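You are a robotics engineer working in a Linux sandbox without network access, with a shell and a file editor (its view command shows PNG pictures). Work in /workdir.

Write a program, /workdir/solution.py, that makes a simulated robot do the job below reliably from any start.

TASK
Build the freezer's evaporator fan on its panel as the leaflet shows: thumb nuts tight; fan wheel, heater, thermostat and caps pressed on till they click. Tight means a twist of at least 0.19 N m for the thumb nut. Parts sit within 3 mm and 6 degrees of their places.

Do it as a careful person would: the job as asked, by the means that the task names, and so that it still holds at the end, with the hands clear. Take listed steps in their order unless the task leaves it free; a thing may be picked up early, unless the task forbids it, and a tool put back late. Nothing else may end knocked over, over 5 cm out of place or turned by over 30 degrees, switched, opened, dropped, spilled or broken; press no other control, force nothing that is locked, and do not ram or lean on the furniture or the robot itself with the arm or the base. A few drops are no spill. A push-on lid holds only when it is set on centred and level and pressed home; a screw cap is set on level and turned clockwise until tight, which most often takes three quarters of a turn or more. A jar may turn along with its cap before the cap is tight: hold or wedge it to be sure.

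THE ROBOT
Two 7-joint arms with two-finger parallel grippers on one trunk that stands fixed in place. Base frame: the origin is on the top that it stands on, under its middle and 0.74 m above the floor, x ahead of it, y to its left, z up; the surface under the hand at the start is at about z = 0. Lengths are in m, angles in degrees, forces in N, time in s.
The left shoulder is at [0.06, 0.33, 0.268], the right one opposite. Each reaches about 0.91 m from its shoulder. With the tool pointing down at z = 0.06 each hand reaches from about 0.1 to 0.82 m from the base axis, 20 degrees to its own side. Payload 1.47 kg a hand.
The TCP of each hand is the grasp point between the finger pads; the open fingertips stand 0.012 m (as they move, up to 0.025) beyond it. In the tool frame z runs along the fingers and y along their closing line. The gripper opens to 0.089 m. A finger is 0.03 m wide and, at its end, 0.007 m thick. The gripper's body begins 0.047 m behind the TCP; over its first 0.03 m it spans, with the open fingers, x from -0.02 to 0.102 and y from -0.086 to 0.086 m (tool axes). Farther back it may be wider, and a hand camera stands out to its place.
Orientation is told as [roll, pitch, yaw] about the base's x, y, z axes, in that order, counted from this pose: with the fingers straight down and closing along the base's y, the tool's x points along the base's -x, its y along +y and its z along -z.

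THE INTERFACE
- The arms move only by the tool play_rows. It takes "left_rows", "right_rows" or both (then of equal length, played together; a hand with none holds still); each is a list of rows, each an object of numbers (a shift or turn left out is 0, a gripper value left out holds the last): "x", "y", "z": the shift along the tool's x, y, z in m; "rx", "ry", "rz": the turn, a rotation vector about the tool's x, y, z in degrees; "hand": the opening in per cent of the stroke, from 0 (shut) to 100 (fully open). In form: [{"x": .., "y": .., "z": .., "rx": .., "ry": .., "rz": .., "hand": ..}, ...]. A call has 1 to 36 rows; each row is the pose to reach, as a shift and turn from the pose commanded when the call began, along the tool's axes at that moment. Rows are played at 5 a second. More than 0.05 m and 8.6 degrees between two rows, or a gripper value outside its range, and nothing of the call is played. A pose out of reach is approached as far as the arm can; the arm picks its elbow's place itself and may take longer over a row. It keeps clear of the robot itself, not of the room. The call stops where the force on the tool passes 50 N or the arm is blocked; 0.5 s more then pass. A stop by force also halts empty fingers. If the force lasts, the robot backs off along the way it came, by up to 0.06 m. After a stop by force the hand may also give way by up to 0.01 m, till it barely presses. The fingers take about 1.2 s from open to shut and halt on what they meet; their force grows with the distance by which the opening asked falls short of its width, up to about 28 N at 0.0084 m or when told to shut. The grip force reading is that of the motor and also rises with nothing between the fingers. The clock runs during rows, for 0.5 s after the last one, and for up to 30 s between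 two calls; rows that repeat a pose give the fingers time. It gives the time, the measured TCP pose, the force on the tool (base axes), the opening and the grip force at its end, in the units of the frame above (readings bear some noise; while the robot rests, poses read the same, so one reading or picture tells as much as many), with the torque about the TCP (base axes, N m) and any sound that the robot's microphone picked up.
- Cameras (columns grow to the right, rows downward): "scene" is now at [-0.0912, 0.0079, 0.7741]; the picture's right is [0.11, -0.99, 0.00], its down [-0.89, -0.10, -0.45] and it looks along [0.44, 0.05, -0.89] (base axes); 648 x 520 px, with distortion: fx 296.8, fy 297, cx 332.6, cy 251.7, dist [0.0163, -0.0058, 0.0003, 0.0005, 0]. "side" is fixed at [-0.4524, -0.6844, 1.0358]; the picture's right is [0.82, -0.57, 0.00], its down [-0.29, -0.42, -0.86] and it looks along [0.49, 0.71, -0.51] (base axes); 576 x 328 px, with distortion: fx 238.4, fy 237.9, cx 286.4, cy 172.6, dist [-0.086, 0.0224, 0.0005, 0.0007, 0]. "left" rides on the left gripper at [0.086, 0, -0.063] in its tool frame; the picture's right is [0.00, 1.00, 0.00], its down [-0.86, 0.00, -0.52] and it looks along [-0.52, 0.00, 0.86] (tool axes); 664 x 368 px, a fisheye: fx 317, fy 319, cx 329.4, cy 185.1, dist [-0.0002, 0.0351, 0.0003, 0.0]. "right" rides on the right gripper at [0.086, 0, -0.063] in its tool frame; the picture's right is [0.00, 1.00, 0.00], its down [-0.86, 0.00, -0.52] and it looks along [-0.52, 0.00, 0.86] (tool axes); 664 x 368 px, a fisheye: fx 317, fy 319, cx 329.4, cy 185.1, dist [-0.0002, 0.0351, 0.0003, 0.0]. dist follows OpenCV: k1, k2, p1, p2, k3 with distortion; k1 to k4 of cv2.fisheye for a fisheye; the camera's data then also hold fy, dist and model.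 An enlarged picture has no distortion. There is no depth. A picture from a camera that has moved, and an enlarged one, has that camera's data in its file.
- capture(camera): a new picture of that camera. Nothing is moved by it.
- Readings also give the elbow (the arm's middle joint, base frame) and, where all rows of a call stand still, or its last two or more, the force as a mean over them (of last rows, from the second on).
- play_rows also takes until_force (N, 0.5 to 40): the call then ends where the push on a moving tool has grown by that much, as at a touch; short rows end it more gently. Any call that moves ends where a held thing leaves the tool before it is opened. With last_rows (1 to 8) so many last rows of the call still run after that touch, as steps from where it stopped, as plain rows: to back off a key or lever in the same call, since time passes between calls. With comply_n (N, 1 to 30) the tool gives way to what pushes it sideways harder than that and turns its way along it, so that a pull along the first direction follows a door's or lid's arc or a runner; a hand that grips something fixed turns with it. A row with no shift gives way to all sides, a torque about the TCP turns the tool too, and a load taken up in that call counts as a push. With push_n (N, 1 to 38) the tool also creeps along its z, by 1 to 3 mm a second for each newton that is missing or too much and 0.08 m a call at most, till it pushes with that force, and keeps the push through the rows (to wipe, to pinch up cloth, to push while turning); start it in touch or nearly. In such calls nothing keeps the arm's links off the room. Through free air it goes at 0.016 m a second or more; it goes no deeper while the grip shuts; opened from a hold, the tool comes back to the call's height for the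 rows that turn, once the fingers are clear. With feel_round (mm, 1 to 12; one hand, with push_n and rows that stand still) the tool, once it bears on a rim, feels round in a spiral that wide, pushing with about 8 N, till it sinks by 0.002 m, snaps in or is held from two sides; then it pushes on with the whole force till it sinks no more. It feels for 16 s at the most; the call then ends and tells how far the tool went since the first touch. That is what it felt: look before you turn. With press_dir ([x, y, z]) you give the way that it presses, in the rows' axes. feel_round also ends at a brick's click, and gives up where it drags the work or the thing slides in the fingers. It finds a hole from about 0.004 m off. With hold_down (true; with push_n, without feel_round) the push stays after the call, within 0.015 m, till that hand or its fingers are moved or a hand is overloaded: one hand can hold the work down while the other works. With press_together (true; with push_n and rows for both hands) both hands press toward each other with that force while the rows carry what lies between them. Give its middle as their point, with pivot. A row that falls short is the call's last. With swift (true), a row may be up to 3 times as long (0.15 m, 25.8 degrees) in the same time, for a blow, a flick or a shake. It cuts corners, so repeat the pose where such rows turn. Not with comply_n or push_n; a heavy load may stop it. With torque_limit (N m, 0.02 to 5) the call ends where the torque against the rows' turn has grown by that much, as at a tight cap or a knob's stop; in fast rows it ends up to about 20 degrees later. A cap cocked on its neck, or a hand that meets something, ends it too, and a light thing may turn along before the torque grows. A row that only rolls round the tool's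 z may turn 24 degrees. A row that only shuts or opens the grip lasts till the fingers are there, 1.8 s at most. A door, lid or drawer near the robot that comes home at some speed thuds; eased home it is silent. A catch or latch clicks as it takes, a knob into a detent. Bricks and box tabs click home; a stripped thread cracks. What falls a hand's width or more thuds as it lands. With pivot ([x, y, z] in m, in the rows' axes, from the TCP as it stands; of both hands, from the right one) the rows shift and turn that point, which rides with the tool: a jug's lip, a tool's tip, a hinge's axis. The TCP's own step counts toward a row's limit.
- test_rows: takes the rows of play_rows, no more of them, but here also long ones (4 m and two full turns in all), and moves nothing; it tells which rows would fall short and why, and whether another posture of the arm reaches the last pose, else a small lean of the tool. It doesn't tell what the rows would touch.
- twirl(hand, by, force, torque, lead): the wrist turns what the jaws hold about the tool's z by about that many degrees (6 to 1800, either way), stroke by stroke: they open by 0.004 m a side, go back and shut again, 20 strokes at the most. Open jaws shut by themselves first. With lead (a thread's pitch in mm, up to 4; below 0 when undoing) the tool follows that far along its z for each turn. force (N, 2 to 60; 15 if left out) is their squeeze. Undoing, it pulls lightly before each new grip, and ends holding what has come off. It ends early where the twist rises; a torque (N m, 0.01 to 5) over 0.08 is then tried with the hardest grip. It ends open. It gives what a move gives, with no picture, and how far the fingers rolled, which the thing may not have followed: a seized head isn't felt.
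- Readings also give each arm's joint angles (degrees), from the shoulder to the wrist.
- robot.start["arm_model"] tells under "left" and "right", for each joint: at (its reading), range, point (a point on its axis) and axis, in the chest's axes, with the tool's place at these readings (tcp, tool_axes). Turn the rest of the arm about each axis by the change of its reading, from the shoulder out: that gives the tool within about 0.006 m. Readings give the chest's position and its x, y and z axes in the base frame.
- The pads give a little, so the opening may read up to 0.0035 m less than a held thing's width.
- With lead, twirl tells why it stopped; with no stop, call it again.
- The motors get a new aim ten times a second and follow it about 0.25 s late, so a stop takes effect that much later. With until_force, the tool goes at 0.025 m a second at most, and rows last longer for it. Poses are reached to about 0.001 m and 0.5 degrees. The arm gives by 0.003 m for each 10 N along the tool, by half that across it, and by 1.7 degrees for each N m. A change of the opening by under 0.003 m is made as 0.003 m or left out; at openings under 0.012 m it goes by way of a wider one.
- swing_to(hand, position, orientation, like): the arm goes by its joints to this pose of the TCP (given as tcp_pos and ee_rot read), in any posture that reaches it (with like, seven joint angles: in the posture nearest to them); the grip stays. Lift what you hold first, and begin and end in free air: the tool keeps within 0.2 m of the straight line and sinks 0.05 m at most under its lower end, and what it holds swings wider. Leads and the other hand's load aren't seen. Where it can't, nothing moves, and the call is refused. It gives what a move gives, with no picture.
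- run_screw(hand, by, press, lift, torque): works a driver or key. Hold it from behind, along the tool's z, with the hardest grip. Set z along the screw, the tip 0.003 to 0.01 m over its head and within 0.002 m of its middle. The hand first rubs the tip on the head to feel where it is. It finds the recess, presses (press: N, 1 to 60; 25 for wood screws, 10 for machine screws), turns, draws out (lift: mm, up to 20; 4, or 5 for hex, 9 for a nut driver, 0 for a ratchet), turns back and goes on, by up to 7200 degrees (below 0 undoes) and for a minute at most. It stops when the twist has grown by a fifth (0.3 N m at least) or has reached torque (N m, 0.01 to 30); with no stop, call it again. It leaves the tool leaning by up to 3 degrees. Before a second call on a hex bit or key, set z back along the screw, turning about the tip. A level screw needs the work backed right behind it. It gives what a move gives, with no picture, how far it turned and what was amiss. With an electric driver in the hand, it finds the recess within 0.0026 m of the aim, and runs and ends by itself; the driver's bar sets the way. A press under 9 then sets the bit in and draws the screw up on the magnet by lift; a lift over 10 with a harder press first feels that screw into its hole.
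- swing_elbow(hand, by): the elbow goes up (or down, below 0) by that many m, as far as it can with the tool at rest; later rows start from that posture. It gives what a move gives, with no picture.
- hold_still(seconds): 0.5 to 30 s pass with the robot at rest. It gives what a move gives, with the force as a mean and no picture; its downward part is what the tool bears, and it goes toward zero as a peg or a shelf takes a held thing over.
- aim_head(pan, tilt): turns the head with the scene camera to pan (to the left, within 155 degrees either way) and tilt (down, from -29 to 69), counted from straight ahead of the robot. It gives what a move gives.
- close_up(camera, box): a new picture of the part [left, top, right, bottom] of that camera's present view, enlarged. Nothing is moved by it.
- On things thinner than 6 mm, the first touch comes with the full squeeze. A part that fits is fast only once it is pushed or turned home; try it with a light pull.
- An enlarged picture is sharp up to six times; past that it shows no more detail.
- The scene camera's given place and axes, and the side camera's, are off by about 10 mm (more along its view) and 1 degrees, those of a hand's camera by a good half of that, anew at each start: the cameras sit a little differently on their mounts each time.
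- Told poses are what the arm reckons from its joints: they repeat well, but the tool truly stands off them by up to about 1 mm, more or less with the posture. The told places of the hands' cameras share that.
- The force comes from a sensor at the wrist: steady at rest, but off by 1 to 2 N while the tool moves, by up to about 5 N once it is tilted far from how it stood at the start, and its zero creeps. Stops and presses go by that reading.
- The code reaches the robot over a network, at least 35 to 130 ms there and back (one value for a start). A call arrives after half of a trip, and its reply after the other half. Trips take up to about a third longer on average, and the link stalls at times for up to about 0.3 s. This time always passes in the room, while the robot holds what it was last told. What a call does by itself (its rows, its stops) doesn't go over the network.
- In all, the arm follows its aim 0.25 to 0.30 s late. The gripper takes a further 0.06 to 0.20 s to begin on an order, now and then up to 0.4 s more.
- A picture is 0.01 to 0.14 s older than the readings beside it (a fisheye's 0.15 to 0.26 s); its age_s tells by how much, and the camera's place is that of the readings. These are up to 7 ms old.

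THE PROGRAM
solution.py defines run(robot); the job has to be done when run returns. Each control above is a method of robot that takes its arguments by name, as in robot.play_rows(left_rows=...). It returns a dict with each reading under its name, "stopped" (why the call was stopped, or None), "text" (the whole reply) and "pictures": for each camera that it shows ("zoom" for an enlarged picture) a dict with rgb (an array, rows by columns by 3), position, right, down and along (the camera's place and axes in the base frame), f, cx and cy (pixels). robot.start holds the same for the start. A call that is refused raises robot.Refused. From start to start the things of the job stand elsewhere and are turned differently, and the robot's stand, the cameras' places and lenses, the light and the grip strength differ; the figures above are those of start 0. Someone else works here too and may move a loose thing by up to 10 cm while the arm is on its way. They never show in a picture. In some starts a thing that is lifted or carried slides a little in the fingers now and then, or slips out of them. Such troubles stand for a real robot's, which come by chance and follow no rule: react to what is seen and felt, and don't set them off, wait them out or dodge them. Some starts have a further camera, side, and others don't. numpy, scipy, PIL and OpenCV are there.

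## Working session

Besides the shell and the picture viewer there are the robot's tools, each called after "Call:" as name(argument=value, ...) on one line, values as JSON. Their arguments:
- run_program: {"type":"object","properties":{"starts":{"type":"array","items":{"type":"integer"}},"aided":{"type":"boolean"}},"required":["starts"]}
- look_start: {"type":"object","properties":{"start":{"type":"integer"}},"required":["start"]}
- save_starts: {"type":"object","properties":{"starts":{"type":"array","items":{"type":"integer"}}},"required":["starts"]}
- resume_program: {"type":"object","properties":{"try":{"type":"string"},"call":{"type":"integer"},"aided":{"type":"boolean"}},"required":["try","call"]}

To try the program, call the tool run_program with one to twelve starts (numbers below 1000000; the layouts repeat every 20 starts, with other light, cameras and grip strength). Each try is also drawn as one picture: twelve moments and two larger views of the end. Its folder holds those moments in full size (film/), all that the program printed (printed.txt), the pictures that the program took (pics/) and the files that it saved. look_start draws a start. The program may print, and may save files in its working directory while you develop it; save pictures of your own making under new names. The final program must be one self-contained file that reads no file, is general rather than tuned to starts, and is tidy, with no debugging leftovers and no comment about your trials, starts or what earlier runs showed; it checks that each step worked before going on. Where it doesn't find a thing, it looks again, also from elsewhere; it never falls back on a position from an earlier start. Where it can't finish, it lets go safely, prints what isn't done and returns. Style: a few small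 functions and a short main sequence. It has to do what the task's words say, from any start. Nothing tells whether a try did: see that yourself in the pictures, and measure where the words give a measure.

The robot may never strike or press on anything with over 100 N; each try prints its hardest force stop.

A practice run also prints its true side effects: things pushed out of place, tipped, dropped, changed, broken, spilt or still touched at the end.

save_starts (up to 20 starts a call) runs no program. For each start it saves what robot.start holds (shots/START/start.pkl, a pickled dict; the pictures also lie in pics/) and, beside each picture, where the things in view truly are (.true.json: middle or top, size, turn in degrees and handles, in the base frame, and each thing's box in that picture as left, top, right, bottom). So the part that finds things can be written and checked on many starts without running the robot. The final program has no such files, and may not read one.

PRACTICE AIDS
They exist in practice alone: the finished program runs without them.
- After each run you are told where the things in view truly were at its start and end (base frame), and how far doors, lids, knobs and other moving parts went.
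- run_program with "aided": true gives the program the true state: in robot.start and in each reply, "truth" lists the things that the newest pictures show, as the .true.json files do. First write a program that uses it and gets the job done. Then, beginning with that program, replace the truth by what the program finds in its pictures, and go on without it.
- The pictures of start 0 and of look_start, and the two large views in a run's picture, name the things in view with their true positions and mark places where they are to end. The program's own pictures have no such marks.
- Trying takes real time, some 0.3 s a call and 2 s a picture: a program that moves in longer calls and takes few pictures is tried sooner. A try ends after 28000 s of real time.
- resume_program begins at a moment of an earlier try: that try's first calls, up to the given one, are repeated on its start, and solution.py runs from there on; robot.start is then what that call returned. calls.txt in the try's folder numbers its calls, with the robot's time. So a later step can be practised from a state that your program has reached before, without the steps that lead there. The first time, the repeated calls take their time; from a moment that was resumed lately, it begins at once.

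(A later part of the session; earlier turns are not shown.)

```bash
cd /workdir; cat src/c_parts.py src/d_hand.py
```

```text
# ---------------------------------------------------------------- the panel and its parts

# The panel's frame lies under the fan's axis; its x points to the heater, its y to the motor's coil.
PILLARS = [(x, y) for x in (-64, 64) for y in (-64, 64)]
STUDS = [(-46, 0), (46, 0)]
SIDES = (-1, 1)
PLATE = (-89, 199, -94.3, 94.3, 1.4, 11.4)


def panel_shape(with_outline):
    def strip(x, y0, y1, z0, z1):
        return [((x, y0, z0), (x, y0, z1)), ((x, y0, z1), (x, y1, z1)), ((x, y1, z1), (x, y1, z0))]

    guides = [line for s in SIDES for line in strip(30.9 * s, 31, 44.9, 12, 39.5)]
    clips = [line for a in SIDES for b in SIDES for line in strip(127 + 10.3 * a, 61.1 * b, 70.9 * b, 13.4, 31.9)]
    return Shape(
        cylinders=[(*p, 7.37, 12, 116, 5.93) for p in PILLARS] + [(*p, 3, 116, 142.8) for p in PILLARS]
        + [(*p, 3, 12, 86.9) for p in STUDS] + [(0, 0, 16, 12, 17.1), (171, 30, 14.5, 12, 19.8)],
        boxes=[(-26, 26, 30.1, 45.9, 12, 25.2), (119.2, 134.8, 76.2, 79.9, 12, 28.6),
               (119.2, 134.8, -79.9, -76.2, 12, 28.6)],
        circles=[(0, 0, 12.55, 17.1), (171, 30, 10.3, 19.8)] + [(*p, 1.65, 145) for p in PILLARS]
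        + [(*p, 1.95, 88.3) for p in STUDS],
        lines=guides + clips + Shape(boxes=[PLATE] * with_outline).lines,
        bulk=[(*PLATE[:5], 9), (25.5, 30.5, 31.5, 44.5, 11, 36), (-30.5, -25.5, 31.5, 44.5, 11, 36),
              (118, 136, 61.5, 71, 11, 25), (118, 136, -71, -61.5, 11, 25)])


def tube(radius, height, bore):
    return Shape([(0, 0, radius, 0, height)], circles=[(0, 0, bore, 0), (0, 0, bore, height)])


def nut_shape():
    corners = [(12.93 * np.cos(a), 12.93 * np.sin(a)) for a in np.radians(range(0, 361, 30))]
    lines = [((*a, z), (*b, z)) for a, b in zip(corners, corners[1:]) for z in (4, 14)]
    return Shape([(0, 0, 6.9, 0, 3.9)], circles=[(0, 0, 3.3, 0), (0, 0, 3.3, 14)], lines=lines, bulk=[(0, 0, 12.6, 4, 14)])


def wheel_shape():
    outline = [(11.8, -25.7, 3), (35, -35.6, 3), (44, -35.9, 3)] + [(50, 32.8 * k, 10 + 7 * k) for k in np.linspace(-1, 1, 7)]
    outline += [(44, 35.9, 17), (35, 35.6, 17), (11.8, 25.7, 17)]
    blades = [[moved(upright(yaw=a + blade), (r, 0, z)) for r, a, z in outline] for blade in range(0, 360, 90)]
    return Shape([(0, 0, 11.8, 16, 29)], lines=[line for b in blades for line in zip(b, b[1:])], bulk=[(0, 0, 49, 0, 2.5)])


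PANEL, PANEL_DETAILS = panel_shape(True), panel_shape(False)


@dataclass(eq=False)
class Part:
    name: str
    shape: Shape
    colour: str
    patch: tuple          # radius and height of a circle on its top that has this colour
    size: float           # the radius that takes it all in
    width: float          # between the fingers
    tips: float           # the height to which the fingertips go
    period: int = 0       # the turn after which it looks the same; 0 if round
    turns: tuple = tuple(range(0, 360, 15))   # the turns against it with which the tool can hold it
    shifts: tuple = (0, -5, 5, -10, 10)   # how far off the fingers' middle it may be held, the best first
    lean: float = 0       # how the tool leans to take it
    rest: float = 0       # how high its origin is over the surface that it waits on
    share: float = 0.62   # how much of its outline a picture of it shows at the least
    rubber: bool = False
    large: bool = False


SPACER = Part("spacer", tube(7, 56, 3.5), "white", (5.3, 56), 7, 14, 32)
BUSH = Part("bush", tube(12, 14, 4.85), "black", (8.5, 14), 12, 24, 6, rubber=True)
NUT = Part("thumb nut", nut_shape(), "gold", (8, 14), 13, 25.5, 3)
GROMMET = Part("grommet", tube(8, 12, 3.5), "red", (5.8, 12), 8, 16, 2, rubber=True)
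CAP = Part("cap", Shape([(0, 0, 7.5, 0, 16), (0, 0, 7.4, 16, 19, 4.5)], circles=[(0, 0, 3.4, 0)]), "white", (2.5, 19), 7.5, 15, 3)
THERMOSTAT = Part("thermostat", Shape([(0, 0, 9.95, 0, 7.5), (0, 0, 11.4, 7.5, 19.5)]), "orange", (6, 20), 11.5, 23, 9.5)
WHEEL = Part("fan wheel", wheel_shape(), "white", (6, 30), 50, 23.6, 19, 90, large=True)
GUARD = Part("guard", Shape([(0, 0, 15.1, 0, 16)] + [(*p, 8, 0, 4) for p in PILLARS], circles=[(*p, 3.7, 4) for p in PILLARS],
                            hoops=[(r, 4.5, 1.25) for r in (29.4, 43.4, 57.4)]), "black", (8, 16), 99, 30, 7, 90, large=True)
STRAP = Part("strap", Shape(boxes=[(-57.85, 57.85, -11.9, 11.9, -0.4, 9)], circles=[(0, 0, 4.4, 9)] + [(*p, 3.65, 9) for p in STUDS]),
             "blue", (8, 9), 59, 24, 2, 180, (0, 180), large=True)
HEATER = Part("heater", Turned(Shape([(0, 0, 6.1, -58, 58), (0, 0, 6.9, 58, 74.7), (0, 0, 6.9, -74.7, -58)]), pose(turn=(90, 0, 0))),
              "tan", (2.5, 5.5), 75, 12, -5, 180, (90, 270), rest=7, large=True)
MOTOR = Part("motor", Shape([(0, 0, 16, 33, 37, 12), (0, 0, 4.5, 37, 46), (0, 0, 2.45, 47, 89.5)],
                            [(-24, 24, -22, 24.3, 13.5, 32.8), (17, 23.9, 24.3, 45.8, 13.3, 32.7), (-23.9, -17, 24.3, 45.8, 13.3, 32.7),
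                             (15, 17, 24.5, 50, 9.2, 36.8), (-17, -15, 24.5, 50, 9.2, 36.8)],
                            bulk=[(-15, 15, 26, 47, 11, 35), (0, 0, 12, 9, 13), (0, 0, 4.5, 0, 9)]),
             "any", (8, 37), 55, 4.9, 54, 360, (0, 180), rest=3, large=True)
HOLDERS = {SPACER: Shape([(0, 0, 2.5, 0, 27)]), MOTOR: Shape([(0, 0, 19, -3, 9)], [(-15, 15, 31, 45, -3, 11)])}


def toppled(part):
    """What a small part is like on its side, with its foot toward x, and on its head."""
    length, reversible = part.patch[1], part in (SPACER, BUSH, GROMMET)
    middle = 9 if part is NUT else length / 2
    on_side = replace(part, shape=Turned(part.shape, pose((middle, 0, part.width / 2), (0, -90, 0))),
                      patch=(3, part.width), size=max(length, part.width) / 2, tips=1.2, shifts=(4,), lean=-20, share=0.5,
                      period=180 if reversible else 360, turns=(0, 180) if reversible else (0,))
    if part is SPACER:
        on_side.shifts, on_side.lean = (0, -7, -14), -30
    if part is BUSH:
        on_side.colour = "dark"
    on_head = replace(part, shape=Turned(part.shape, pose((0, 0, length), (0, 180, 0))), patch=(5.3, length),
                      tips=2, shifts=(4,), lean=-30)
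    return [] if part.large else [on_side] if reversible else [on_side, on_head]


COLOURS = {
    "any": lambda r, g, b: True,
    "white": lambda r, g, b: min(r, g, b) > 0.72 * max(r, g, b) and g > 70,
    "black": lambda r, g, b: min(r, g, b) > 0.6 * max(r, g, b) - 8,
    "dark": lambda r, g, b: 0.6 * max(r, g, b) - 8 < min(r, g, b) < 85,
    "gold": lambda r, g, b: b < 0.75 * g and 0.7 * g < r < 1.5 * g,
    "red": lambda r, g, b: r > 1.4 * max(g, b),
    "orange": lambda r, g, b: r > 1.1 * g > 1.2 * b,
    "blue": lambda r, g, b: b > 1.25 * r and b > 1.1 * g,
    "tan": lambda r, g, b: r > 0.95 * b,
}

# The leaflet's steps: a part, its seat on the panel, the height at which it has to be lined up with it,
# what makes it fast, and the height of the motor's shaft if it has to get over that first.
Step = namedtuple("Step", "part seat entry hold shaft", defaults=["nothing", 0])
STEPS = [
    *[Step(SPACER, upright(*p, 12), 88.3) for p in STUDS],
    Step(BUSH, upright(0, 0, 12), 17, "ring"),
    Step(MOTOR, upright(0, 0, 17), 26),
    Step(BUSH, upright(0, 0, 54), 63, shaft=108),
    Step(STRAP, upright(0, 0, 68), 88.3, shaft=108),
    *[Step(NUT, upright(*p, 77), 88.3, "thread") for p in STUDS],
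    Step(WHEEL, upright(0, 0, 93), 108, "click"),
    Step(THERMOSTAT, upright(171, 30, 13), 21, "click"),
    Step(HEATER, upright(127, 0, 27.5), 38, "click"),
    *[Step(GROMMET, upright(*p, 116), 145) for p in PILLARS],
    Step(GUARD, upright(0, 0, 129.3), 145),
    *[Step(CAP, upright(*p, 133.1), 145, "click") for p in PILLARS],
]


# ---------------------------------------------------------------- the arms

CARRY = 245   # the TCP's height when it travels
DOWN = np.diag([-1.0, 1, -1, 1])   # the tool's axes with the fingers straight down
MOUNT = np.array([[0, -0.8562, -0.5166, 86], [1, 0, 0, 0], [0, -0.5166, 0.8562, -64], [0, 0, 0, 1]])
LINKS = [(0, 0, 0), (0, 0, 293), (52.5, 0, 0), (-77.4, 0, 342.5), (0, 0, 0), (-76, 0, 97), (0, 0, 149.8)]
WRIST_STAGES = [(0, 40), (50, 20), (100, 17), (145, 10), (160, -30)]
JOINT_RANGE = np.array([[-168, 168], [-109, 111], [-168, 168], [4, 176], [-168, 168], [-88, 171], [-168, 168]])


def finger_length(gap):
    """How far the fingertips stand beyond the TCP."""
    return np.sqrt(55 ** 2 - (gap / 2 - 9) ** 2) - 30


def gripper(gap):
    """The gripper's bulk in the tool frame."""
    g, tip = gap / 2, finger_length(gap)
    finger = [(-15, 15, g, g + thick, tip - upper, tip - lower)
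              for lower, upper, thick in ((0, 10, 9), (10, 28, 15), (28, 44, 22), (44, 56, 29), (56, 100, max(41, 55 - g)))]
    other = [(x0, x1, -y1, -y0, z0, z1) for x0, x1, y0, y1, z0, z1 in finger]
    body = [(-22, 22, -48, 48, -75, -48), (-50, 38, -45, 45, -125, -75), (38, 70, -12, 12, -100, -70), (70, 102, -14, 14, -85, -48)]
    return finger + other + body


def tool_pose(side, joints):
    T = pose((60, 330 * side, 268))
    for k, (angle, link) in enumerate(zip(joints, LINKS)):
        T = T @ pose(turn=(0, angle, 0) if k % 2 else (0, 0, -side * angle)) @ pose(link)
    return T @ upright(yaw=180)


def postures(side, T, flipped):
    """Joint angles that give the tool pose T, with the wrist on the shoulder's side of the tool or, flipped, beyond it."""
    def about_y(a):
        return pose(turn=(0, np.degrees(a), 0))[:3, :3]

    upper, fore = np.array([52.5, 0, 293]), np.array([-77.4, 0, 342.5])
    shoulder, axis = np.array([60, 330 * side, 268]), T[:3, 2]
    outward = (T[:3, 3] - shoulder) * (1, 1, 0)
    if flipped and np.linalg.norm(outward) > 300:
        return []
    outward = unit(outward - axis * (outward @ axis))
    offset = -0.866 * outward + 0.5 * side * np.cross(outward, axis) if flipped else outward
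    span = T[:3, 3] - 246.8 * axis - 76 * offset - shoulder
    bend = (span @ span - upper @ upper - fore @ fore) / (2 * np.linalg.norm(upper) * np.linalg.norm(fore))
    q4 = np.arccos(np.clip(bend, -1, 1)) + np.arctan2(upper[0], upper[2]) - np.arctan2(fore[0], fore[2])
    local = about_y(-q4) @ upper + fore
    cosine = local[2] / np.hypot(span @ axis, span @ offset)
    if max(abs(bend), abs(cosine)) >= 1:
        return []
    found, R6 = [], np.c_[-offset, np.cross(offset, axis), axis]
    for elbow in SIDES:
        a = np.arctan2(span @ offset, span @ axis) + elbow * np.arccos(cosine)
        forearm = np.cos(a) * axis + np.sin(a) * offset
        normal = (span - local[2] * forearm) / local[0]
        R4 = np.c_[normal, np.cross(forearm, normal), forearm]
        R3, M, N = R4 @ about_y(-q4), R4.T @ R6, R6.T @ T[:3, :3]
        for s in SIDES:
            q = np.degrees([np.arctan2(s * R3[1, 2], s * R3[0, 2]), s * np.arccos(np.clip(R3[2, 2], -1, 1)),
                            np.arctan2(s * R3[2, 1], -s * R3[2, 0]), q4, np.arctan2(-M[0, 1], M[1, 1]),
                            np.arctan2(-M[2, 0], M[2, 2]), np.arctan2(-N[1, 0], -N[0, 0])])
            q[::2] *= -side
            if np.all(q > JOINT_RANGE[:, 0]) and np.all(q < JOINT_RANGE[:, 1]):
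                found.append(q)
    return sorted(found, key=lambda q: abs(q[2]))


class Hand:
    """One arm with its gripper and camera."""

    def __init__(self, robot, name):
        self.robot, self.name, self.side = robot, name, 1 if name == "left" else -1
        self.reply, self.mount = robot.start, MOUNT
        self.aim, self.parked = self.pose, False   # the pose that was last commanded
        self.part = self.held = None   # what it holds, and that part's pose in the tool frame
        self.gauged, self.clicked = None, False   # the part's fit when it was gripped, and whether it has clicked since

    def call(self, control, **arguments):
        """Runs a control; returns why it was stopped, or None."""
        self.reply = getattr(self.robot, control)(**arguments)
        self.listen(self.reply)
        if self.part and self.gap < self.part.width / 2:
            self.part, self.aim = None, self.pose
            raise Setback("the part slipped out of the fingers")
        return self.reply["stopped"] or ("out of reach" if "out of reach" in self.reply["text"] else None)

    def listen(self, reply):
        self.clicked |= "snap" in reply["text"] or "click" in reply["text"]
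        return reply

    def read(self, key):
        return np.array(self.reply[f"{self.name}_{key}"])

    @property
    def pose(self):
        turn = Rotation.from_euler("xyz", self.read("ee_rot"), degrees=True)
        return pose(1000 * self.read("tcp_pos"), turn.as_rotvec(degrees=True)) @ DOWN

    @property
    def gap(self):
        return 1000 * float(self.read("finger_gap"))

    @property
    def flipped(self):
        return abs(self.read("joint angles")[4]) > 100

    def reach(self, T):
        """How far a pose is from this arm's shoulder, seen from above."""
        return np.hypot(T[0, 3] - 60, T[1, 3] - 330 * self.side)

    def rows(self, goal, step=40.0):
        way = as_vector(inverse(self.aim) @ goal)
        n = min(35, int(max(np.linalg.norm(way[:3]) / step, np.linalg.norm(way[3:5]) / 6, abs(way[5]) / 6)) + 1)
        way[:3] /= 1000
        rows = [dict(zip(("x", "y", "z", "rx", "ry", "rz"), (way * min(k, n) / n).tolist())) for k in range(1, n + 2)]
        return {f"{self.name}_rows": rows}

    def move(self, goal, step=40.0, **options):
        stopped = self.call("play_rows", **self.rows(goal, step), **options)
        self.aim = self.pose if stopped or "push_n" in options else goal
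        return stopped

    def lift(self, by, step=40.0, **options):
        return self.move(raised(self.aim, by), step, **options)

    def work(self, control, **arguments):
        """Runs a control that moves the tool by itself; returns why it was stopped, or None."""
        stopped = self.call(control, **arguments)
        self.aim = self.pose
        return stopped

    def can_move(self, goal):
        return "short" not in self.robot.test_rows(**self.rows(goal))["text"]

    def open(self, gap):
        for _ in range(3):
            if not self.call("play_rows", **{f"{self.name}_rows": [{"hand": min(100.0, gap / 0.889)}]}):
                return
            self.aim = self.pose

    def swing_to(self, goal, joints):
        turn = Rotation.from_matrix((goal @ DOWN)[:3, :3]).as_euler("xyz", degrees=True)
        try:
            self.call("swing_to", hand=self.name, position=(goal[:3, 3] / 1000).tolist(), orientation=turn.tolist(),
                      like=[float(q) for q in joints])
        except self.robot.Refused:
            return False
        self.aim, self.parked = goal if apart(self.pose, goal) < 2 else self.pose, False
        return apart(self.pose, goal) < 5

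    def change_sides(self):
        """Takes the wrist to the tool's other side, with the arm drawn in and the hand raised."""
        for roll, pitch in WRIST_STAGES[::-1 if self.flipped else 1]:
            joints = (0, -60, 0, 150, roll, pitch, 0)
            self.swing_to(tool_pose(self.side, joints), joints)

    def swing(self, goal, flipped=False):
        """Goes to a pose through free air; tells whether it got there."""
        options = postures(self.side, goal, flipped)
        if options and flipped != self.flipped:
            self.change_sides()
        if not options or flipped != self.flipped:
            return False
        return self.swing_to(goal, options[0]) or self.can_move(goal) and not self.move(goal)

    def look(self, middle=None, size=None):
        """An enlarged picture of so many mm round a point, or of as much as one takes in."""
        time.sleep(0.2)
        camera, centre, half = self.pose @ self.mount, np.array([329.4, 185.1]), 184
        if middle is not None:
            p = moved(inverse(camera), middle)
            centre = centre + 318 * np.arctan2(np.hypot(*p[:2]), p[2]) * unit(p[:2])
            half = np.clip(318 * np.arctan(size / 2 / np.linalg.norm(p)), 50, 184)
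        centre = np.clip(centre, half, np.array([664, 368]) - half)
        box = [int(v) for v in np.r_[centre - half, centre + half]]
        picture = self.listen(self.robot.close_up(camera=self.name, box=box))["pictures"]["zoom"]
        gap = max(self.gap, self.part.width) if self.part else self.gap
        return View(picture, camera, [(Shape(bulk=gripper(gap)[:10]), self.pose)])
```

```bash
cd /workdir; cat src/e_bench.py
```

```text
# ---------------------------------------------------------------- finding things

TRAY, RIM = 4, 14   # the heights of the trays' floors and rims
ABOVE = np.array([0, 0, 500.0])
TILES = np.array([(x, y) for x in range(100, 600, 90) for y in range(-630, 700, 90)])
LOOKOUTS = [(330, 330, 90), (330, -230, 270), (330, 460, 90), (330, -110, 270), (330, 200, 90), (330, -360, 270),
            (420, 330, 180), (420, -260, 180), (300, 420, 270), (300, -330, 90), (330, 60, 90), (330, 60, 270)]


@dataclass(eq=False)
class Thing:
    part: Part
    pose: np.ndarray
    urgent: bool = False   # it sits askew on its seat


class Bench:
    """What is known of the work."""

    def __init__(self):
        self.panel, self.done = None, []   # the panel's pose and the steps that are done
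        self.loose, self.taken = [], []   # things that wait, and things as they lay before they were taken
        self.failed = []   # things as they were thought to lie when a go with them failed
        self.upset = set()   # the names of the parts that may have fallen
        self.trays = {}   # for each side: half the tray's length and width, and its pose
        self.bumps = []   # openings and tool poses at which the fingers were blocked

    def mounted(self):
        return [(step.part.shape, self.panel @ step.seat) for step in self.done]

    def solids(self, but=None):
        loose = [(thing.part.shape, thing.pose) for thing in self.loose if thing is not but]
        return [(PANEL, self.panel)] + self.mounted() + loose

    def known(self, part):
        return [thing for thing in self.loose if thing.part.name == part.name]

    def holders(self):
        return [(HOLDERS[thing.part], thing.pose) for thing in self.taken if thing.part in HOLDERS]

    def failures(self, thing):
        return sum(other.part.name == thing.part.name and apart(other.pose, thing.pose) < thing.part.size for other in self.failed)

    def in_tray(self, T):
        return any((np.abs(inverse(tray) @ T)[:2, 3] < (a, b)).all() for a, b, tray in self.trays.values())

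    def may_lean(self, part):
        """Whether such a part may have come to rest on something else."""
        return part.size > 20 and part.name in self.upset

    def missing(self):
        """The kinds of parts of which fewer are known than are still needed."""
        needed = [step.part for step in STEPS[len(self.done):]]
        return [part for part in dict.fromkeys(needed) if len(self.known(part)) < needed.count(part)]


def level(T):
    return upright(*T[:2, 3], 0, yaw_of(T))


def fit_panel(view, bench, start, rough, others=(), least=80):
    """The panel's pose in a picture, or None if it isn't near start."""
    def others_at(T):
        return [(step.part.shape, T @ step.seat) for step in bench.done] + list(others)

    if rough:
        start = fit([view], PANEL, level(start), (8, 8, rough, 0.5, 0.5, 3), 6, others_at(start)).pose
    found = fit([view], PANEL_DETAILS, start, (1.5, 1.5, 1, 0.25, 0.25, 0.5), 1.5, others_at(start), raised(start, 80))
    return found.pose if found.share > 0.45 and found.count > least else None


def search_panel(view, bench, middle, radius, others=()):
    mounted = [(step.part.shape, step.seat) for step in bench.done]
    for _, start in search(view, PANEL, np.eye(4), middle, radius, range(0, 360, 3), 4, mounted):
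        found = fit_panel(view, bench, start, 4, others)
        if found is not None:
            return found


def hover(hand, x, y, z=CARRY, prefer=180):
    """Brings the hand over a place, with its camera turned about the way that is preferred."""
    yaws = sorted(range(0, 360, 15), key=lambda yaw: abs(wrapped(yaw - prefer)))
    return any(hand.swing(upright(x, y, z, yaw) @ DOWN) for yaw in yaws)


def find_panel(hand, bench):
    for x, y, yaw in ((310, 70, 90), (310, 70, 270), (310, 170, 180), (310, -30, 180), (400, 70, 90), (240, 70, 270)):
        if hover(hand, x, y, 320, yaw):
            found = search_panel(hand.look(), bench, (x, y), 220)
            if found is not None:
                bench.panel = found
                return
    raise Trouble("the panel was not found")


def solve_mount(seen, panel):
    """The camera's mount and the panel's pose that best explain pairs of a tool pose and the panel's pose to the camera."""
    def solution(v):
        return pose(v[:3], v[3:6]) @ MOUNT, level(panel) @ pose((*v[6:8], 0), v[8:])

    def errors(v):
        mount, place = solution(v)
        wrong = [as_vector(inverse(place @ upright(z=80)) @ tool @ mount @ T @ upright(z=80)) for tool, T in seen]
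        return np.r_[(np.array(wrong) / (0.2, 0.2, 0.3, 0.08, 0.08, 0.08)).ravel(), v[:6] / (5, 5, 5, 0.6, 0.6, 0.6)]

    return solution(least_squares(errors, np.zeros(11), loss="soft_l1").x)


def calibrate(hand, bench):
    """Finds how the camera sits on the hand, from pictures of the panel while the wrist turns."""
    x, y = bench.panel[:2, 3]
    outward, shots = np.degrees(np.arctan2(y - 330 * hand.side, x - 60)), []
    for turn in (45, 135, 225, 315):
        goal = upright(x, y, CARRY, outward + turn) @ DOWN
        hand.move(goal) if shots else hand.swing(goal)
        shots.append((hand.pose, hand.look()))
    for _ in range(4):
        seen = []
        for tool, view in shots:
            view.camera = tool @ hand.mount
            found = fit_panel(view, bench, bench.panel, 4)
            found = search_panel(view, bench, (x, y), 130) if found is None else found
            if found is not None:
                seen.append((tool, inverse(view.camera) @ found))
        if len(seen) < 2:
            raise Trouble("the panel could not be measured")
        hand.mount, bench.panel = solve_mount(seen, bench.panel)


def has_colour(view, part, T):
    radius, height = part.patch
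    a = np.arange(12) * np.pi / 6
    colour = view.colour(moved(T, np.c_[radius * np.cos(a), radius * np.sin(a), 0 * a + height]))
    glares = colour.max() > 240 and part.colour in ("gold", "orange")
    return COLOURS[part.colour](*colour) or glares and colour[2] < 0.93 * colour[0]


def share_in_sight(view, part, T, others):
    """How much of a part's outline the picture would show."""
    eye = moved(inverse(T), view.camera[:3, 3])
    points = part.shape.edges(eye, 3)[0]
    return view.shows(moved(T, points[~part.shape.hides(points, eye, -0.2)]), others).mean()


def fit_part(views, part, starts, slack, reach, others, frame=None, give=0.01):
    """The best fit of a part from any of these starts; slack leaves out the turn about its axis."""
    spins, turn = ((0, 10, -10), 13) if part is NUT else ((0,), 170 / part.size if part.period else 0.01)
    found = max((fit(views, part.shape, start @ upright(yaw=spin), (*slack, turn), reach, others, frame, give)
                 for start in starts for spin in spins), key=merit)
    spun = 0 if part.period else yaw_of(inverse(starts[0]) @ found.pose)
    return found._replace(pose=found.pose @ upright(yaw=-spun))


def fit_loose(view, bench, thing, doubt=-0.07):
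    """The fit of a loose thing near its pose, or None if the picture doesn't show it there."""
    part, others = thing.part, bench.solids(but=thing)
    flat = [raised(level(thing.pose), TRAY + part.rest)] * bench.may_lean(part)
    found = fit_part([view], part, [thing.pose] + flat, (3, 3, 1.5, 0.1, 0.1), 3, others)
    for reach in (3, 5, 2) if bench.may_lean(part) else ():
        freer = fit_part([view], part, [found.pose], (6, 6, 8, 8, 8), reach, others)
        found = freer if freer.share > found.share + 0.04 and freer.pose[2, 3] > -2 else found
    if found.share > part.share + doubt and found.count > 15 and has_colour(view, part, found.pose):
        return found


def overlaps(part, T, solids):
    points = part.shape.edges(ABOVE, 4)[0]
    points = moved(T, np.vstack([points] + [points * (0.5, 0.5, 0) + (0, 0, z) for z in (2, 4, 8)]))
    return any(shape.distances(moved(inverse(place), points)).min() < -1.2 for shape, place in solids)


def find_trays(view, bench):
    """Notes where a teal tray is, if the picture shows more of it than is known."""
    r, g, b = cv2.GaussianBlur(view.rgb, (0, 0), 1.2).transpose(2, 0, 1)
    teal = (np.minimum(g, b) > 1.35 * r + 3) & (b < 1.35 * g) & (g < 1.35 * b)
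    teal = cv2.morphologyEx(teal.astype(np.uint8), cv2.MORPH_OPEN, np.ones((5, 5), np.uint8))
    for outline in cv2.findContours(teal, cv2.RETR_EXTERNAL, cv2.CHAIN_APPROX_SIMPLE)[0]:
        (x, y), (length, width), yaw = cv2.minAreaRect(view.on_level(outline[:, 0], RIM)[:, :2].astype(np.float32))
        a, b, _ = bench.trays.get(y > 0, (80, 80, None))
        if 4.2 * a * b < length * width and max(length, width) < 340:
            bench.trays[y > 0] = (length / 2, width / 2, upright(x, y, 0, yaw))


def guesses(view, bench, part, tiles):
    """Rough poses in which a picture may show a part round these places."""
    def best(stances, middles, radius):
        found = [guess for T in stances for middle in middles for guess in search(view, part.shape, T, middle, radius, yaws, cell)]
        return [T for score, T in sorted(found, key=lambda guess: -guess[0])[:12] if score > 0.3]

    cell, standing = 3 if part.large else 1.5, upright(z=TRAY + part.rest)
    yaws = np.arange(0, part.period or 1, 110 * cell / part.size)
    poses = best([standing], tiles, 46)
    if part.lean:
        poses = [T @ upright(yaw=turn) for T in poses for turn in range(0, part.period or 1, 90)]
    if poses and part is MOTOR and bench.may_lean(part):
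        leans = [(tilt * np.cos(a), tilt * np.sin(a), 0) for tilt in (12, 24, 36) for a in np.radians(np.arange(0, 360, 720 / tilt))]
        poses += best([standing @ pose(turn=lean) for lean in leans], [poses[0][:2, 3]], 40)
    return poses


def sightings(view, bench, part, tiles):
    """Where a picture shows a part round these places: pairs of a score and a thing."""
    for start in guesses(view, bench, part, tiles):
        if part.name in bench.upset and overlaps(part, start, [(PANEL, bench.panel)]):
            sight = start[:3, 3] - view.camera[:3, 3]
            start = pose(sight * (PLATE[5] - TRAY) / sight[2]) @ start
        thing = Thing(part, start)
        doubt = 0.04 * bench.failures(thing) + (0.8 - part.share if part.lean and not bench.in_tray(start) else 0)
        found = not overlaps(part, start, bench.solids()) and fit_loose(view, bench, thing, doubt)
        if found and share_in_sight(view, part, found.pose, bench.solids()) > 0.6:
            yield found.share - doubt, Thing(part, found.pose)


def candidates(view, bench, name, tiles):
    """The sightings of a kind of part, in any way that it may lie, the best first."""
    part = next(step.part for step in STEPS if step.part.name == name)
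    stances = [part] + toppled(part) * (name in bench.upset)
    return sorted((pair for stance in stances for pair in sightings(view, bench, stance, tiles)), key=lambda pair: -pair[0])


def survey(hand, bench):
    """Brings the list of loose parts up to date with what the hand's camera sees."""
    view, middle = hand.look(), hand.pose[:2, 3]
    find_trays(view, bench)
    for thing in list(bench.loose):
        near = np.hypot(*(thing.pose[:2, 3] - middle)) < 150
        if near and share_in_sight(view, thing.part, thing.pose, bench.solids(but=thing)) > 0.6:
            found = fit_loose(view, bench, thing)
            if found:
                thing.pose = found.pose
            else:
                bench.loose.remove(thing)
    pixels = view.project(np.c_[TILES, np.zeros(len(TILES))])[0] / view.rgb.shape[1::-1]
    tiles = TILES[(np.abs(pixels - 0.5) < 0.6).all(1) & (np.hypot(*(TILES - middle).T) < 230)]
    for part in sorted(bench.missing(), key=lambda part: -part.size):
        for _, thing in candidates(view, bench, part.name, tiles):
            if part in bench.missing() and not overlaps(thing.part, thing.pose, bench.solids()):
                bench.loose.append(thing)
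```

```bash
cd /workdir; cat src/f_work.py src/g_main.py
```

```text
# ---------------------------------------------------------------- choosing a way to hold

ROBOT = Shape(bulk=[(60, 330, 62, 0, 350), (60, -330, 62, 0, 350), (0, 0, 55, 0, 80), (0, 0, 84, 80, 108), (0, 0, 35, 108, 800)])
PARKED_ARM = Shape(bulk=[(0, 0, 140, 0, 350)])
LEAFLET = Shape(bulk=[(0, 200, -230, 230, -50, 450)])
OPENING, RELEASE = 9, 6   # how much wider than a part the jaws stand to take it, and to let it go


def obstacles(bench, but=None):
    """What a hand must keep off. The leaflet leans back somewhere behind the panel."""
    corners = moved(bench.panel, [(x, y, 0) for x in PLATE[:2] for y in PLATE[2:4]])
    leaflet = pose((max(500, corners[:, 0].max() + 15), corners[:, 1].mean(), 0), (0, 15, 0))
    rims = [(Shape(bulk=[(-a, a, -b, 7 - b, 0, RIM), (-a, a, b - 7, b, 0, RIM), (-a, 7 - a, -b, b, 0, RIM), (a - 7, a, -b, b, 0, RIM)]), T)
            for a, b, T in bench.trays.values()]
    bumps = [(Shape(bulk=gripper(gap)[0:10:5]), raised(T, -10)) for gap, T in bench.bumps]
    return bench.solids(but) + bench.holders() + rims + bumps + [(ROBOT, np.eye(4)), (LEAFLET, leaflet)]


def crowding(T, gap, solids):
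    """A cost that grows as the gripper's underside, or the back of the wrist, comes close to things."""
    underside = [(x, y, z1) for x0, x1, y0, y1, _, z1 in gripper(gap)
                 for x in np.linspace(x0, x1, int(x1 - x0) // 4 + 2) for y in np.linspace(y0, y1, int(y1 - y0) // 4 + 2)]
    wrist = [(-52 * np.cos(a), 52 * np.sin(a), z) for a in np.radians(range(-90, 91, 15)) for z in range(-90, -330, -12)]
    points = moved(T, underside + wrist * int(tilt_of(T) < 140))
    distances = np.concatenate([shape.distances(moved(inverse(place), points)) for shape, place in solids])
    return 100 * np.exp(-np.maximum(distances, -6) / 2).sum()


def overhead(T):
    return raised(T, CARRY - T[2, 3])


def arrive(hand, goals, gap, solids, dislike=lambda T: 0):
    """Brings the hand over the best of these poses, in a posture in which it can go down to it; returns which."""
    options, solids = [], solids + [(PARKED_ARM, upright(60, -330 * hand.side))]
    for k, goal in enumerate(goals):
        cost = crowding(goal, gap, solids) + dislike(goal) + 2 * (180 - tilt_of(goal))
        for flipped in (False, True):
            joints = [postures(hand.side, T, flipped) for T in (goal, overhead(goal))]
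            if all(joints):
                roll, spin = joints[0][0][[4, 6]]
                strain = 12 * (spin / 170) ** 4 + 15 * abs(np.sin(np.radians(roll))) + 20 * (flipped != hand.flipped)
                options.append((cost + strain, k, flipped))
    for _, k, flipped in sorted(options)[:30]:
        margin = pose(2.5 * unit((60, 330 * hand.side, 0) - goals[k][:3, 3] * (1, 1, 0)))
        if hand.swing(overhead(goals[k]), flipped) and hand.can_move(margin @ goals[k]):
            return k
    raise Setback("the arm can't get there")


def grips(part, leans=None):
    """Poses of the tool that hold a part, in the part's frame."""
    return [upright(z=part.tips + 15 * abs(np.sin(np.radians(lean))), yaw=turn) @ pose((shift, 0, 0), (0, lean, 0))
            @ upright(z=finger_length(part.width)) @ DOWN
            for turn in part.turns for lean in leans or [part.lean] for shift in part.shifts]


def awkwardness(bench, thing, way):
    """How hard it is to get the fingers round a thing, taken as the part way."""
    solids = obstacles(bench, thing)
    return min(crowding(thing.pose @ grip, way.width + OPENING, solids) for grip in grips(way))


# ---------------------------------------------------------------- the part in the hand

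def look_at(hand, part, T, margin, aside=0):
    middle = moved(T, (0, 0, part.patch[1] / 2)) + aside * hand.pose[:3, 1]
    return hand.look(middle, 2 * (max(part.size, part.patch[1] / 2) + margin))


def fit_held(hand, bench, margin=8, slides=((0, 0, 0),)):
    """The held part's fit, in the tool frame, begun from where these slides (x, z, turn) would have left it."""
    part, tips = hand.part, upright(z=finger_length(hand.part.width) - 5)
    views = [look_at(hand, part, hand.pose @ hand.held, margin, aside) for aside in ((-50, 50) if part.size > 80 else (0,))]
    starts = [hand.pose @ tips @ pose((x, 0, z), (0, turn, 0)) @ inverse(tips) @ hand.held for x, z, turn in slides]
    reach, give = (2, 12) if part.rubber else (1.5, 0.01)
    found = fit_part(views, part, starts, (2, 0.7, 2, 0.5, 2), reach, bench.solids(), hand.pose @ tips, give)
    return found._replace(pose=inverse(hand.pose) @ found.pose)


def gauge_held(hand, bench):
    """Measures a part that has just been gripped, which may have rolled it; tells whether it was recognised."""
    rolls = [(x, 0, 0) for x in ((0,) if hand.part.large else (0, -2.5, 2.5, -5, 5))]
    hand.gauged = fit_held(hand, bench, 10, rolls)
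    hand.held = hand.gauged.pose
    return hand.gauged.share > 0.4


def measure_held(hand, bench):
    """Measures how the part sits between the fingers, unless too much of it is hidden."""
    found = fit_held(hand, bench)
    if found.count < 0.4 * hand.gauged.count:
        return
    if found.share < 0.8 * hand.gauged.share:
        slides = [(x, z, turn) for x in range(-6, 7, 3) for z in range(-9, 10, 3) for turn in (-10, 0, 10)]
        wider = fit_held(hand, bench, 18, slides)
        found = wider if wider.share > found.share + 0.08 else found
    recognised = found.share > 0.55 * hand.gauged.share
    if recognised:
        hand.held = found.pose
    if not recognised or tilt_of(hand.held) < 155:
        hand.open(0)
        raise Setback("the part has shifted too far in the fingers")


def approach(hand, bench, thing):
    """Brings the open fingers just over a loose thing and measures it; returns the grip."""
    part, gap = thing.part, thing.part.width + OPENING
    options = grips(part, (0, -12) if hand.reach(thing.pose) < 150 and part is not NUT and not part.lean else None)
    off_centre = lambda T: 50 * (moved(inverse(T) @ thing.pose, (0, 0, part.tips))[0] / part.shifts[-1]) ** 2
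    grip = options[arrive(hand, [thing.pose @ option for option in options], gap, obstacles(bench, thing), off_centre)]
    planned = crowding(thing.pose @ grip, gap, obstacles(bench, thing))
    survey(hand, bench)
    if thing not in bench.loose or crowding(thing.pose @ grip, gap, obstacles(bench, thing)) > 2 * planned + 20:
        raise Setback("things no longer lie as they did")
    hand.open(gap)
    hand.move(thing.pose @ raised(grip, 40), **({"until_force": 8} if planned > 100 else {}))
    view = look_at(hand, part, thing.pose, 15)
    found = fit_loose(view, bench, thing)
    bench.loose.remove(thing)
    if part.name in bench.upset and not part.large:
        for score, other in candidates(view, bench, part.name, [thing.pose[:2, 3]])[:1]:
            if not found or score > found.share + 0.02:
                bench.loose.append(other)
                raise Setback("the part lies otherwise than it seemed")
    if found:
        thing.pose = found.pose
    elif share_in_sight(view, part, thing.pose, bench.solids()) > 0.4:
        raise Setback("the part is not where it was")
    return grip


def take(hand, bench, thing):
    """Picks a loose thing up. Rubber is held lightly, so that its hole stays open."""
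    part, grip = thing.part, approach(hand, bench, thing)
    if hand.move(thing.pose @ grip, 5, until_force=6) and apart(hand.pose, thing.pose @ grip) > (3 if part.lean else 2):
        bench.bumps.append((part.width + OPENING, hand.pose))
        raise Setback("the fingers did not get to the part")
    hand.open(part.width - 2.5 if part.rubber else 0)
    hand.part, hand.held, hand.clicked = part, inverse(hand.pose) @ thing.pose, False
    bench.taken, bench.bumps = bench.taken + [thing], []
    if abs(hand.gap - part.width) > 4 or not gauge_held(hand, bench):
        let_go(hand)
        raise Setback("the fingers missed the part")
    if "force" in (hand.lift(20, 4, until_force=9) or ""):
        let_go(hand)
        raise Setback("the part is held fast")
    withdraw(hand)


def withdraw(hand):
    for forward in (0, 8, 16):
        if hand.aim[2, 3] < CARRY - 5:
            hand.move(upright(forward) @ overhead(hand.aim))


def let_go(hand):
    gap, hand.part = hand.part.width + RELEASE, None
    hand.open(gap)
    hand.lift(25, 10)


def free_spot(hand, bench):
    """A roomy place in the tray on this hand's side."""
    def worth(spot):
        room = min(a - abs(spot[0]), b - abs(spot[1]), np.hypot(*(outlines[:, :2] - spot).T).min())
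        return min(room, 45) - 0.05 * abs(hand.reach(tray @ upright(*spot)) - 330)

    a, b, tray = bench.trays.get(hand.side > 0, (100, 100, level(bench.taken[-1].pose)))
    outlines = np.vstack([moved(inverse(tray) @ T, shape.edges(ABOVE, 5)[0]) for shape, T in bench.solids() + bench.holders()])
    return tray @ upright(*max(((x, y) for x in np.linspace(-a, a, 31) for y in np.linspace(-b, b, 31)), key=worth), TRAY)


def put_down(hand, bench, lean=0, dislike=lambda T: 0):
    """Sets the held part down, feeling for the floor: a large one where it came from, a small one where there is room."""
    part, goals = hand.part, []
    place = next(thing.pose for thing in bench.taken if thing.part.name == part.name)
    if not part.large or hand.reach(place) > 600:
        place = free_spot(hand, bench)
    for turn in range(0, 360, part.period if part.large else 15):
        tool = upright(yaw=yaw_of(place @ upright(yaw=turn) @ inverse(hand.held) @ DOWN)) @ pose(turn=(0, lean, 0)) @ DOWN
        goals.append(pose(place[:3, 3] - (tool @ hand.held)[:3, 3]) @ tool)
    goal = goals[arrive(hand, goals, part.width + RELEASE, obstacles(bench), dislike)]
    hand.move(raised(goal, 45))
    hand.move(raised(goal, -6), 2, until_force=4)
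    let_go(hand)
    withdraw(hand)
    hover(hand, *place[:2, 3])
    survey(hand, bench)


def make_room(hand, bench, thing):
    """Moves small things aside that keep the fingers from this one."""
    gap = thing.part.width + OPENING
    for _ in range(3):
        solids = obstacles(bench, thing)
        best = min((thing.pose @ grip for grip in grips(thing.part)), key=lambda T: crowding(T, gap, solids))
        hindering = [other for other in bench.loose if other is not thing and not other.part.large
                     and crowding(best, gap, [(other.part.shape, other.pose)]) > 150]
        if not hindering:
            return
        take(hand, bench, hindering[0])
        put_down(hand, bench)


def stand_up(hand, bench, thing, part):
    """Gives a toppled part a quarter turn. If it lies where that can't be done, it is only moved to where it can."""
    lying = thing.part
    if lying.lean and awkwardness(bench, thing, lying) + 40 * bench.failures(thing) > 70:
        across = replace(lying, lean=0, tips=2, turns=part.turns, shifts=np.array(part.shifts) * max(1, lying.size / 10))
        by_ends = replace(lying, lean=0, tips=2, turns=(90, 270), shifts=part.shifts, width=part.patch[1])
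        ways = [across] if len(lying.turns) > 2 else [replace(across, turns=(0, 180)), by_ends]
        thing.part = min(ways, key=lambda way: awkwardness(bench, thing, way))
    take(hand, bench, thing)
    bench.failed = []
    if thing.part.lean:
        put_down(hand, bench, 60)
    else:
        put_down(hand, bench, 0, lambda T: awkwardness(bench, Thing(lying, T @ hand.held), lying))


# ---------------------------------------------------------------- putting it on

NUDGES = [(0, 0), (0, 0)] + [(r * np.cos(a), r * np.sin(a)) for r in (0.9, 1.7) for a in np.radians((0, 180, 60, 240, 120, 300))]


def measure_panel(hand, bench, rough=0):
    view, held = hand.look(), [(hand.part.shape, hand.pose @ hand.held)] if hand.part else []
    found = fit_panel(view, bench, bench.panel, rough, held, 25)
    if found is None:
        found = search_panel(view, bench, bench.panel[:2, 3], 130, held)
    if found is None:
        raise Setback("the panel is not where it was")
    bench.panel = found


def height(hand, bench):
    """The held part's height in the panel's frame."""
    return (inverse(bench.panel) @ hand.pose @ hand.held)[2, 3]


def over_seat(hand, bench, seat, z):
    """The tool's pose that has the held part at this height over a seat."""
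    return bench.panel @ raised(seat, z - seat[2, 3]) @ inverse(hand.held)


def hidden_share(part, T, eye, solids):
    """How much of a part's outline can't be seen from eye."""
    points = part.shape.edges(moved(inverse(T), eye), part.size / 6)[0]
    points = moved(T, points[~part.shape.hides(points, moved(inverse(T), eye), -0.2)])
    return np.any([shape.hides(moved(inverse(place), points), moved(inverse(place), eye), 1.5) for shape, place in solids], axis=0).mean()


def arrive_over_seat(hand, bench, step):
    """Brings the hand over a seat, turned so that it has room and sight; returns the seat, turned as the part would be."""
    def blindness(goal):
        T = raised(goal, max(step.entry, step.shaft) - step.seat[2, 3] + 2)
        facing_away = 1 + unit(moved(bench.panel, (20, 0, 0)) - goal[:3, 3]) @ goal[:3, 0]
        return 4 * facing_away + 80 * hidden_share(step.part, T @ hand.held, (T @ hand.mount)[:3, 3], solids)

    solids = obstacles(bench)
    seats = [step.seat @ upright(yaw=turn) for turn in range(0, 360, step.part.period or 10)]
    goals = [over_seat(hand, bench, seat, seat[2, 3]) for seat in seats]
    return seats[arrive(hand, goals, step.part.width + RELEASE, solids, blindness)]


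def line_up(hand, bench, step, seat):
    """Brings the held part just over its seat."""
    top = max(step.entry, step.shaft)
    for rough, z, pace, guard in ((1.5, top + 28, 40, {}), (0, top + 5, 8, {"until_force": 6})):
        measure_held(hand, bench)
        measure_panel(hand, bench, rough)
        if hand.move(over_seat(hand, bench, seat, z), pace, **guard):
            raise Setback("something is in the way")
    if step.shaft:
        hand.move(over_seat(hand, bench, seat, step.entry + 4), 3, until_force=5)
    if step.hold == "ring":
        hand.open(0)


def push_home(hand):
    """Pushes harder and harder till the part clicks."""
    for force in (12, 20, 28, 36):
        if not hand.clicked:
            hand.lift(-6 - 0.4 * force, 0.8, until_force=force)
    return hand.clicked


def wriggle(hand, bench, low):
    """Turns a nut to and fro under a light push till it has sunk over the stud's tip."""
    for turn in (-25, 25, -25, 25):
        if height(hand, bench) > low:
            hand.move(hand.pose @ hand.held @ upright(yaw=turn) @ inverse(hand.held), push_n=8)
    return height(hand, bench) < low


def slide_on(hand, bench, step, seat):
    """Lowers the held part onto its seat, trying round about it where the part is blocked."""
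    low = seat[2, 3]
    for nudge in NUDGES:
        measure_held(hand, bench)
        measure_panel(hand, bench)
        aim = upright(*nudge) @ seat
        for z, pace in ((step.entry + 1.5, 1), (max(step.entry - 4, low - 1), 0.8), (low + 3, 2.5), (low - 1.5, 0.8)):
            if z < height(hand, bench) and hand.move(over_seat(hand, bench, aim, z), pace, until_force=6):
                break
        if step.hold == "click" and push_home(hand):
            return
        if step.hold == "thread" and wriggle(hand, bench, low + 7):
            return
        if step.part.rubber and step.hold != "ring":
            measure_held(hand, bench)
        if step.hold in ("nothing", "ring") and height(hand, bench) < low + 2:
            return
        hand.move(over_seat(hand, bench, aim, step.entry + 4), 4)
    raise Setback("the part does not go on")


def put_on(hand, bench, step):
    """Puts the held part on and lets it go; returns its seat."""
    seat = arrive_over_seat(hand, bench, step)
    line_up(hand, bench, step, seat)
    slide_on(hand, bench, step, seat)
    let_go(hand)
    return seat


# ---------------------------------------------------------------- seeing that it sits right

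def measure_seated(hand, bench, step, seat):
    """The part's pose against its seat, or None if it isn't seen there."""
    measure_panel(hand, bench)
    T, part = bench.panel @ seat, step.part
    view = look_at(hand, part, raised(T, 3), 14)
    found = fit_part([view], part, [raised(T, z) for z in (0, 3, 6)], (1, 1, 2, 2, 2), 1.5, bench.solids())
    if found.share < 0.7:
        leans = [(0, 0), (12, 0), (-12, 0), (0, 12), (0, -12)][:1 if part.large else 5]
        starts = [raised(T, z) @ pose(turn=(*lean, 0)) for z in np.arange(0, step.entry - seat[2, 3] + 4, 3) for lean in leans]
        wider = fit_part([view], part, starts, (2, 2, 2, 4, 4), 2.5, bench.solids())
        found = wider if wider.share > found.share + 0.08 else found
    if found.share > 0.5 and found.count > 70:
        return inverse(T) @ found.pose


def sits_right(off, leeway=1.0):
    return off is not None and np.hypot(*off[:2, 3]) < 4 and off[2, 3] < 2.2 * leeway and tilt_of(off) < 4 * leeway


def fingertips_at(hand, bench, seat, z, gap):
    """The tool's pose, turned as it is now, with the fingertips this far over a seat."""
    turn = yaw_of(inverse(bench.panel @ seat) @ hand.pose @ DOWN)
    return bench.panel @ seat @ upright(z=z + finger_length(gap), yaw=turn) @ DOWN


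def tighten(hand, bench, step, seat):
    """Runs a nut down its stud till it has stood the twist twice in a row; returns its pose against its seat."""
    tight = 0
    for _ in range(12):
        off = measure_seated(hand, bench, step, seat)
        if off is None or np.hypot(*off[:2, 3]) > 4 or tight >= 2 and sits_right(off):
            return off
        hand.move(fingertips_at(hand, bench, seat, off[2, 3] + NUT.tips, NUT.width), 3, until_force=6)
        stopped = hand.work("twirl", hand=hand.name, by=720, force=15, torque=0.28, lead=1.5)
        tight = tight + 1 if "torque" in (stopped or "") else 0
    raise Trouble("a thumb nut does not get tight")


def press_down(hand, bench, step, seat, off):
    """Presses a part home with the fingertips."""
    top = step.part.patch[1]
    hand.open(8)
    hand.move(fingertips_at(hand, bench, seat, top + 6 + (6 if off is None else off[2, 3]), 8), 4, until_force=6)
    hand.move(fingertips_at(hand, bench, seat, top - 5, 8), 1.5, until_force=14)
    if step.hold == "click":
        push_home(hand)
    hand.move(fingertips_at(hand, bench, seat, top + 18, 8), 6)
    hand.open(step.part.width + RELEASE)


def finish(hand, bench, step, seat):
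    """Sees that a part which was let go is fast and sits right."""
    off = (tighten if step.hold == "thread" else measure_seated)(hand, bench, step, seat)
    if step.part.rubber and not sits_right(off, 0.6) or step.hold == "click" and off is not None and not hand.clicked:
        press_down(hand, bench, step, seat, off)
        off = measure_seated(hand, bench, step, seat)
    if off is None:
        raise Setback("the part is not on its seat")
    if not sits_right(off) or step.hold == "click" and not hand.clicked:
        bench.loose.append(Thing(step.part, bench.panel @ seat @ off, urgent=True))
        raise Setback("the part sits askew")
    withdraw(hand)
    bench.done.append(step)


def visit(hand, bench, step):
    """Brings the empty hand where it would be after it had put a part on; returns the seat."""
    hand.held = inverse(grips(step.part)[0])
    hand.open(step.part.width + OPENING)
    seat = arrive_over_seat(hand, bench, step)
    measure_panel(hand, bench, 1.5)
    hand.move(over_seat(hand, bench, seat, max(step.entry, step.shaft) + 25))
    hand.move(over_seat(hand, bench, seat, seat[2, 3] + 25), 5, until_force=5)
    return seat


# ---------------------------------------------------------------- the job

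def park(hand):
    if not hand.parked:
        withdraw(hand)
        hand.parked = hover(hand, 240, 520 * hand.side, 300)


def call_up(hands, hand):
    """Gets the other arm out of this one's way."""
    park(next(other for other in hands if other is not hand))
    return hand


def get_ready(hands, bench):
    left, right = hands
    find_panel(call_up(hands, right), bench)
    for hand in (right, left):
        calibrate(call_up(hands, hand), bench)
        x, y, yaw = next(place for place in LOOKOUTS if place[1] * hand.side > 0)
        hover(hand, x, y, CARRY, yaw)
        survey(hand, bench)


def locate(hands, bench, part):
    """The loose part of this kind that is easiest to get at; looks round till one is known."""
    def rank(thing):
        return not thing.urgent, 30 * bench.failures(thing) + awkwardness(bench, thing, replace(thing.part, shifts=(0,)))

    for _ in range(2):
        for x, y, yaw in sorted(LOOKOUTS, key=lambda place: hands[place[1] < 100].parked):
            if not bench.known(part) and hover(call_up(hands, hands[y < 100]), x, y, CARRY, yaw):
                survey(hands[y < 100], bench)
        if bench.known(part):
            return min(bench.known(part), key=rank)
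        bench.upset.add(part.name)
    raise Trouble(f"no {part.name} was found")


def clear(hand, bench):
    """Gets the hand up and empty."""
    for _ in range(3):
        try:
            withdraw(hand)
            return hand.part and put_down(hand, bench)
        except Setback:
            pass


def attempt(hand, bench, step, thing):
    """One go at a step: with a loose thing or, without one, at a part that may be on its seat already."""
    try:
        if not thing:
            finish(hand, bench, step, visit(hand, bench, step))
        elif thing.part is step.part:
            make_room(hand, bench, thing)
            take(hand, bench, thing)
            finish(hand, bench, step, put_on(hand, bench, step))
        else:
            stand_up(hand, bench, thing, step.part)
    except Setback as setback:
        print(f"{step.part.name}: {setback}")
        bench.upset.add(step.part.name)
        bench.failed += [replace(thing)] if thing else []
        clear(hand, bench)
        if step.part in bench.missing():
            survey(hand, bench)


def do_step(hands, bench, step):
    done, taken = len(bench.done), len(bench.taken)
    for go in range(1, 13):
        thing, seat = locate(hands, bench, step.part), bench.panel @ step.seat
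        nearer, farther = sorted(hands, key=lambda hand: max(hand.reach(thing.pose), hand.reach(seat) * (thing.part is step.part)))
        hand = call_up(hands, nearer if go % 4 else farther)
        attempt(hand, bench, step, thing)
        if hand.part:
            break
        if len(bench.done) == done and len(bench.taken) > taken and step.part in bench.missing():
            attempt(call_up(hands, min(hands, key=lambda hand: hand.reach(seat))), bench, step, None)
        if len(bench.done) > done:
            return
    raise Trouble(f"the {step.part.name} could not be put on")


def run(robot):
    hands, bench = [Hand(robot, "left"), Hand(robot, "right")], Bench()
    try:
        get_ready(hands, bench)
        for step in STEPS:
            do_step(hands, bench, step)
        print("The fan is built.")
    except (Trouble, robot.Refused) as trouble:
        print(f"Stopped: {trouble}. Not put on:", ", ".join(step.part.name for step in STEPS[len(bench.done):]))
    for hand in hands:
        clear(hand, bench)
        park(hand)
```

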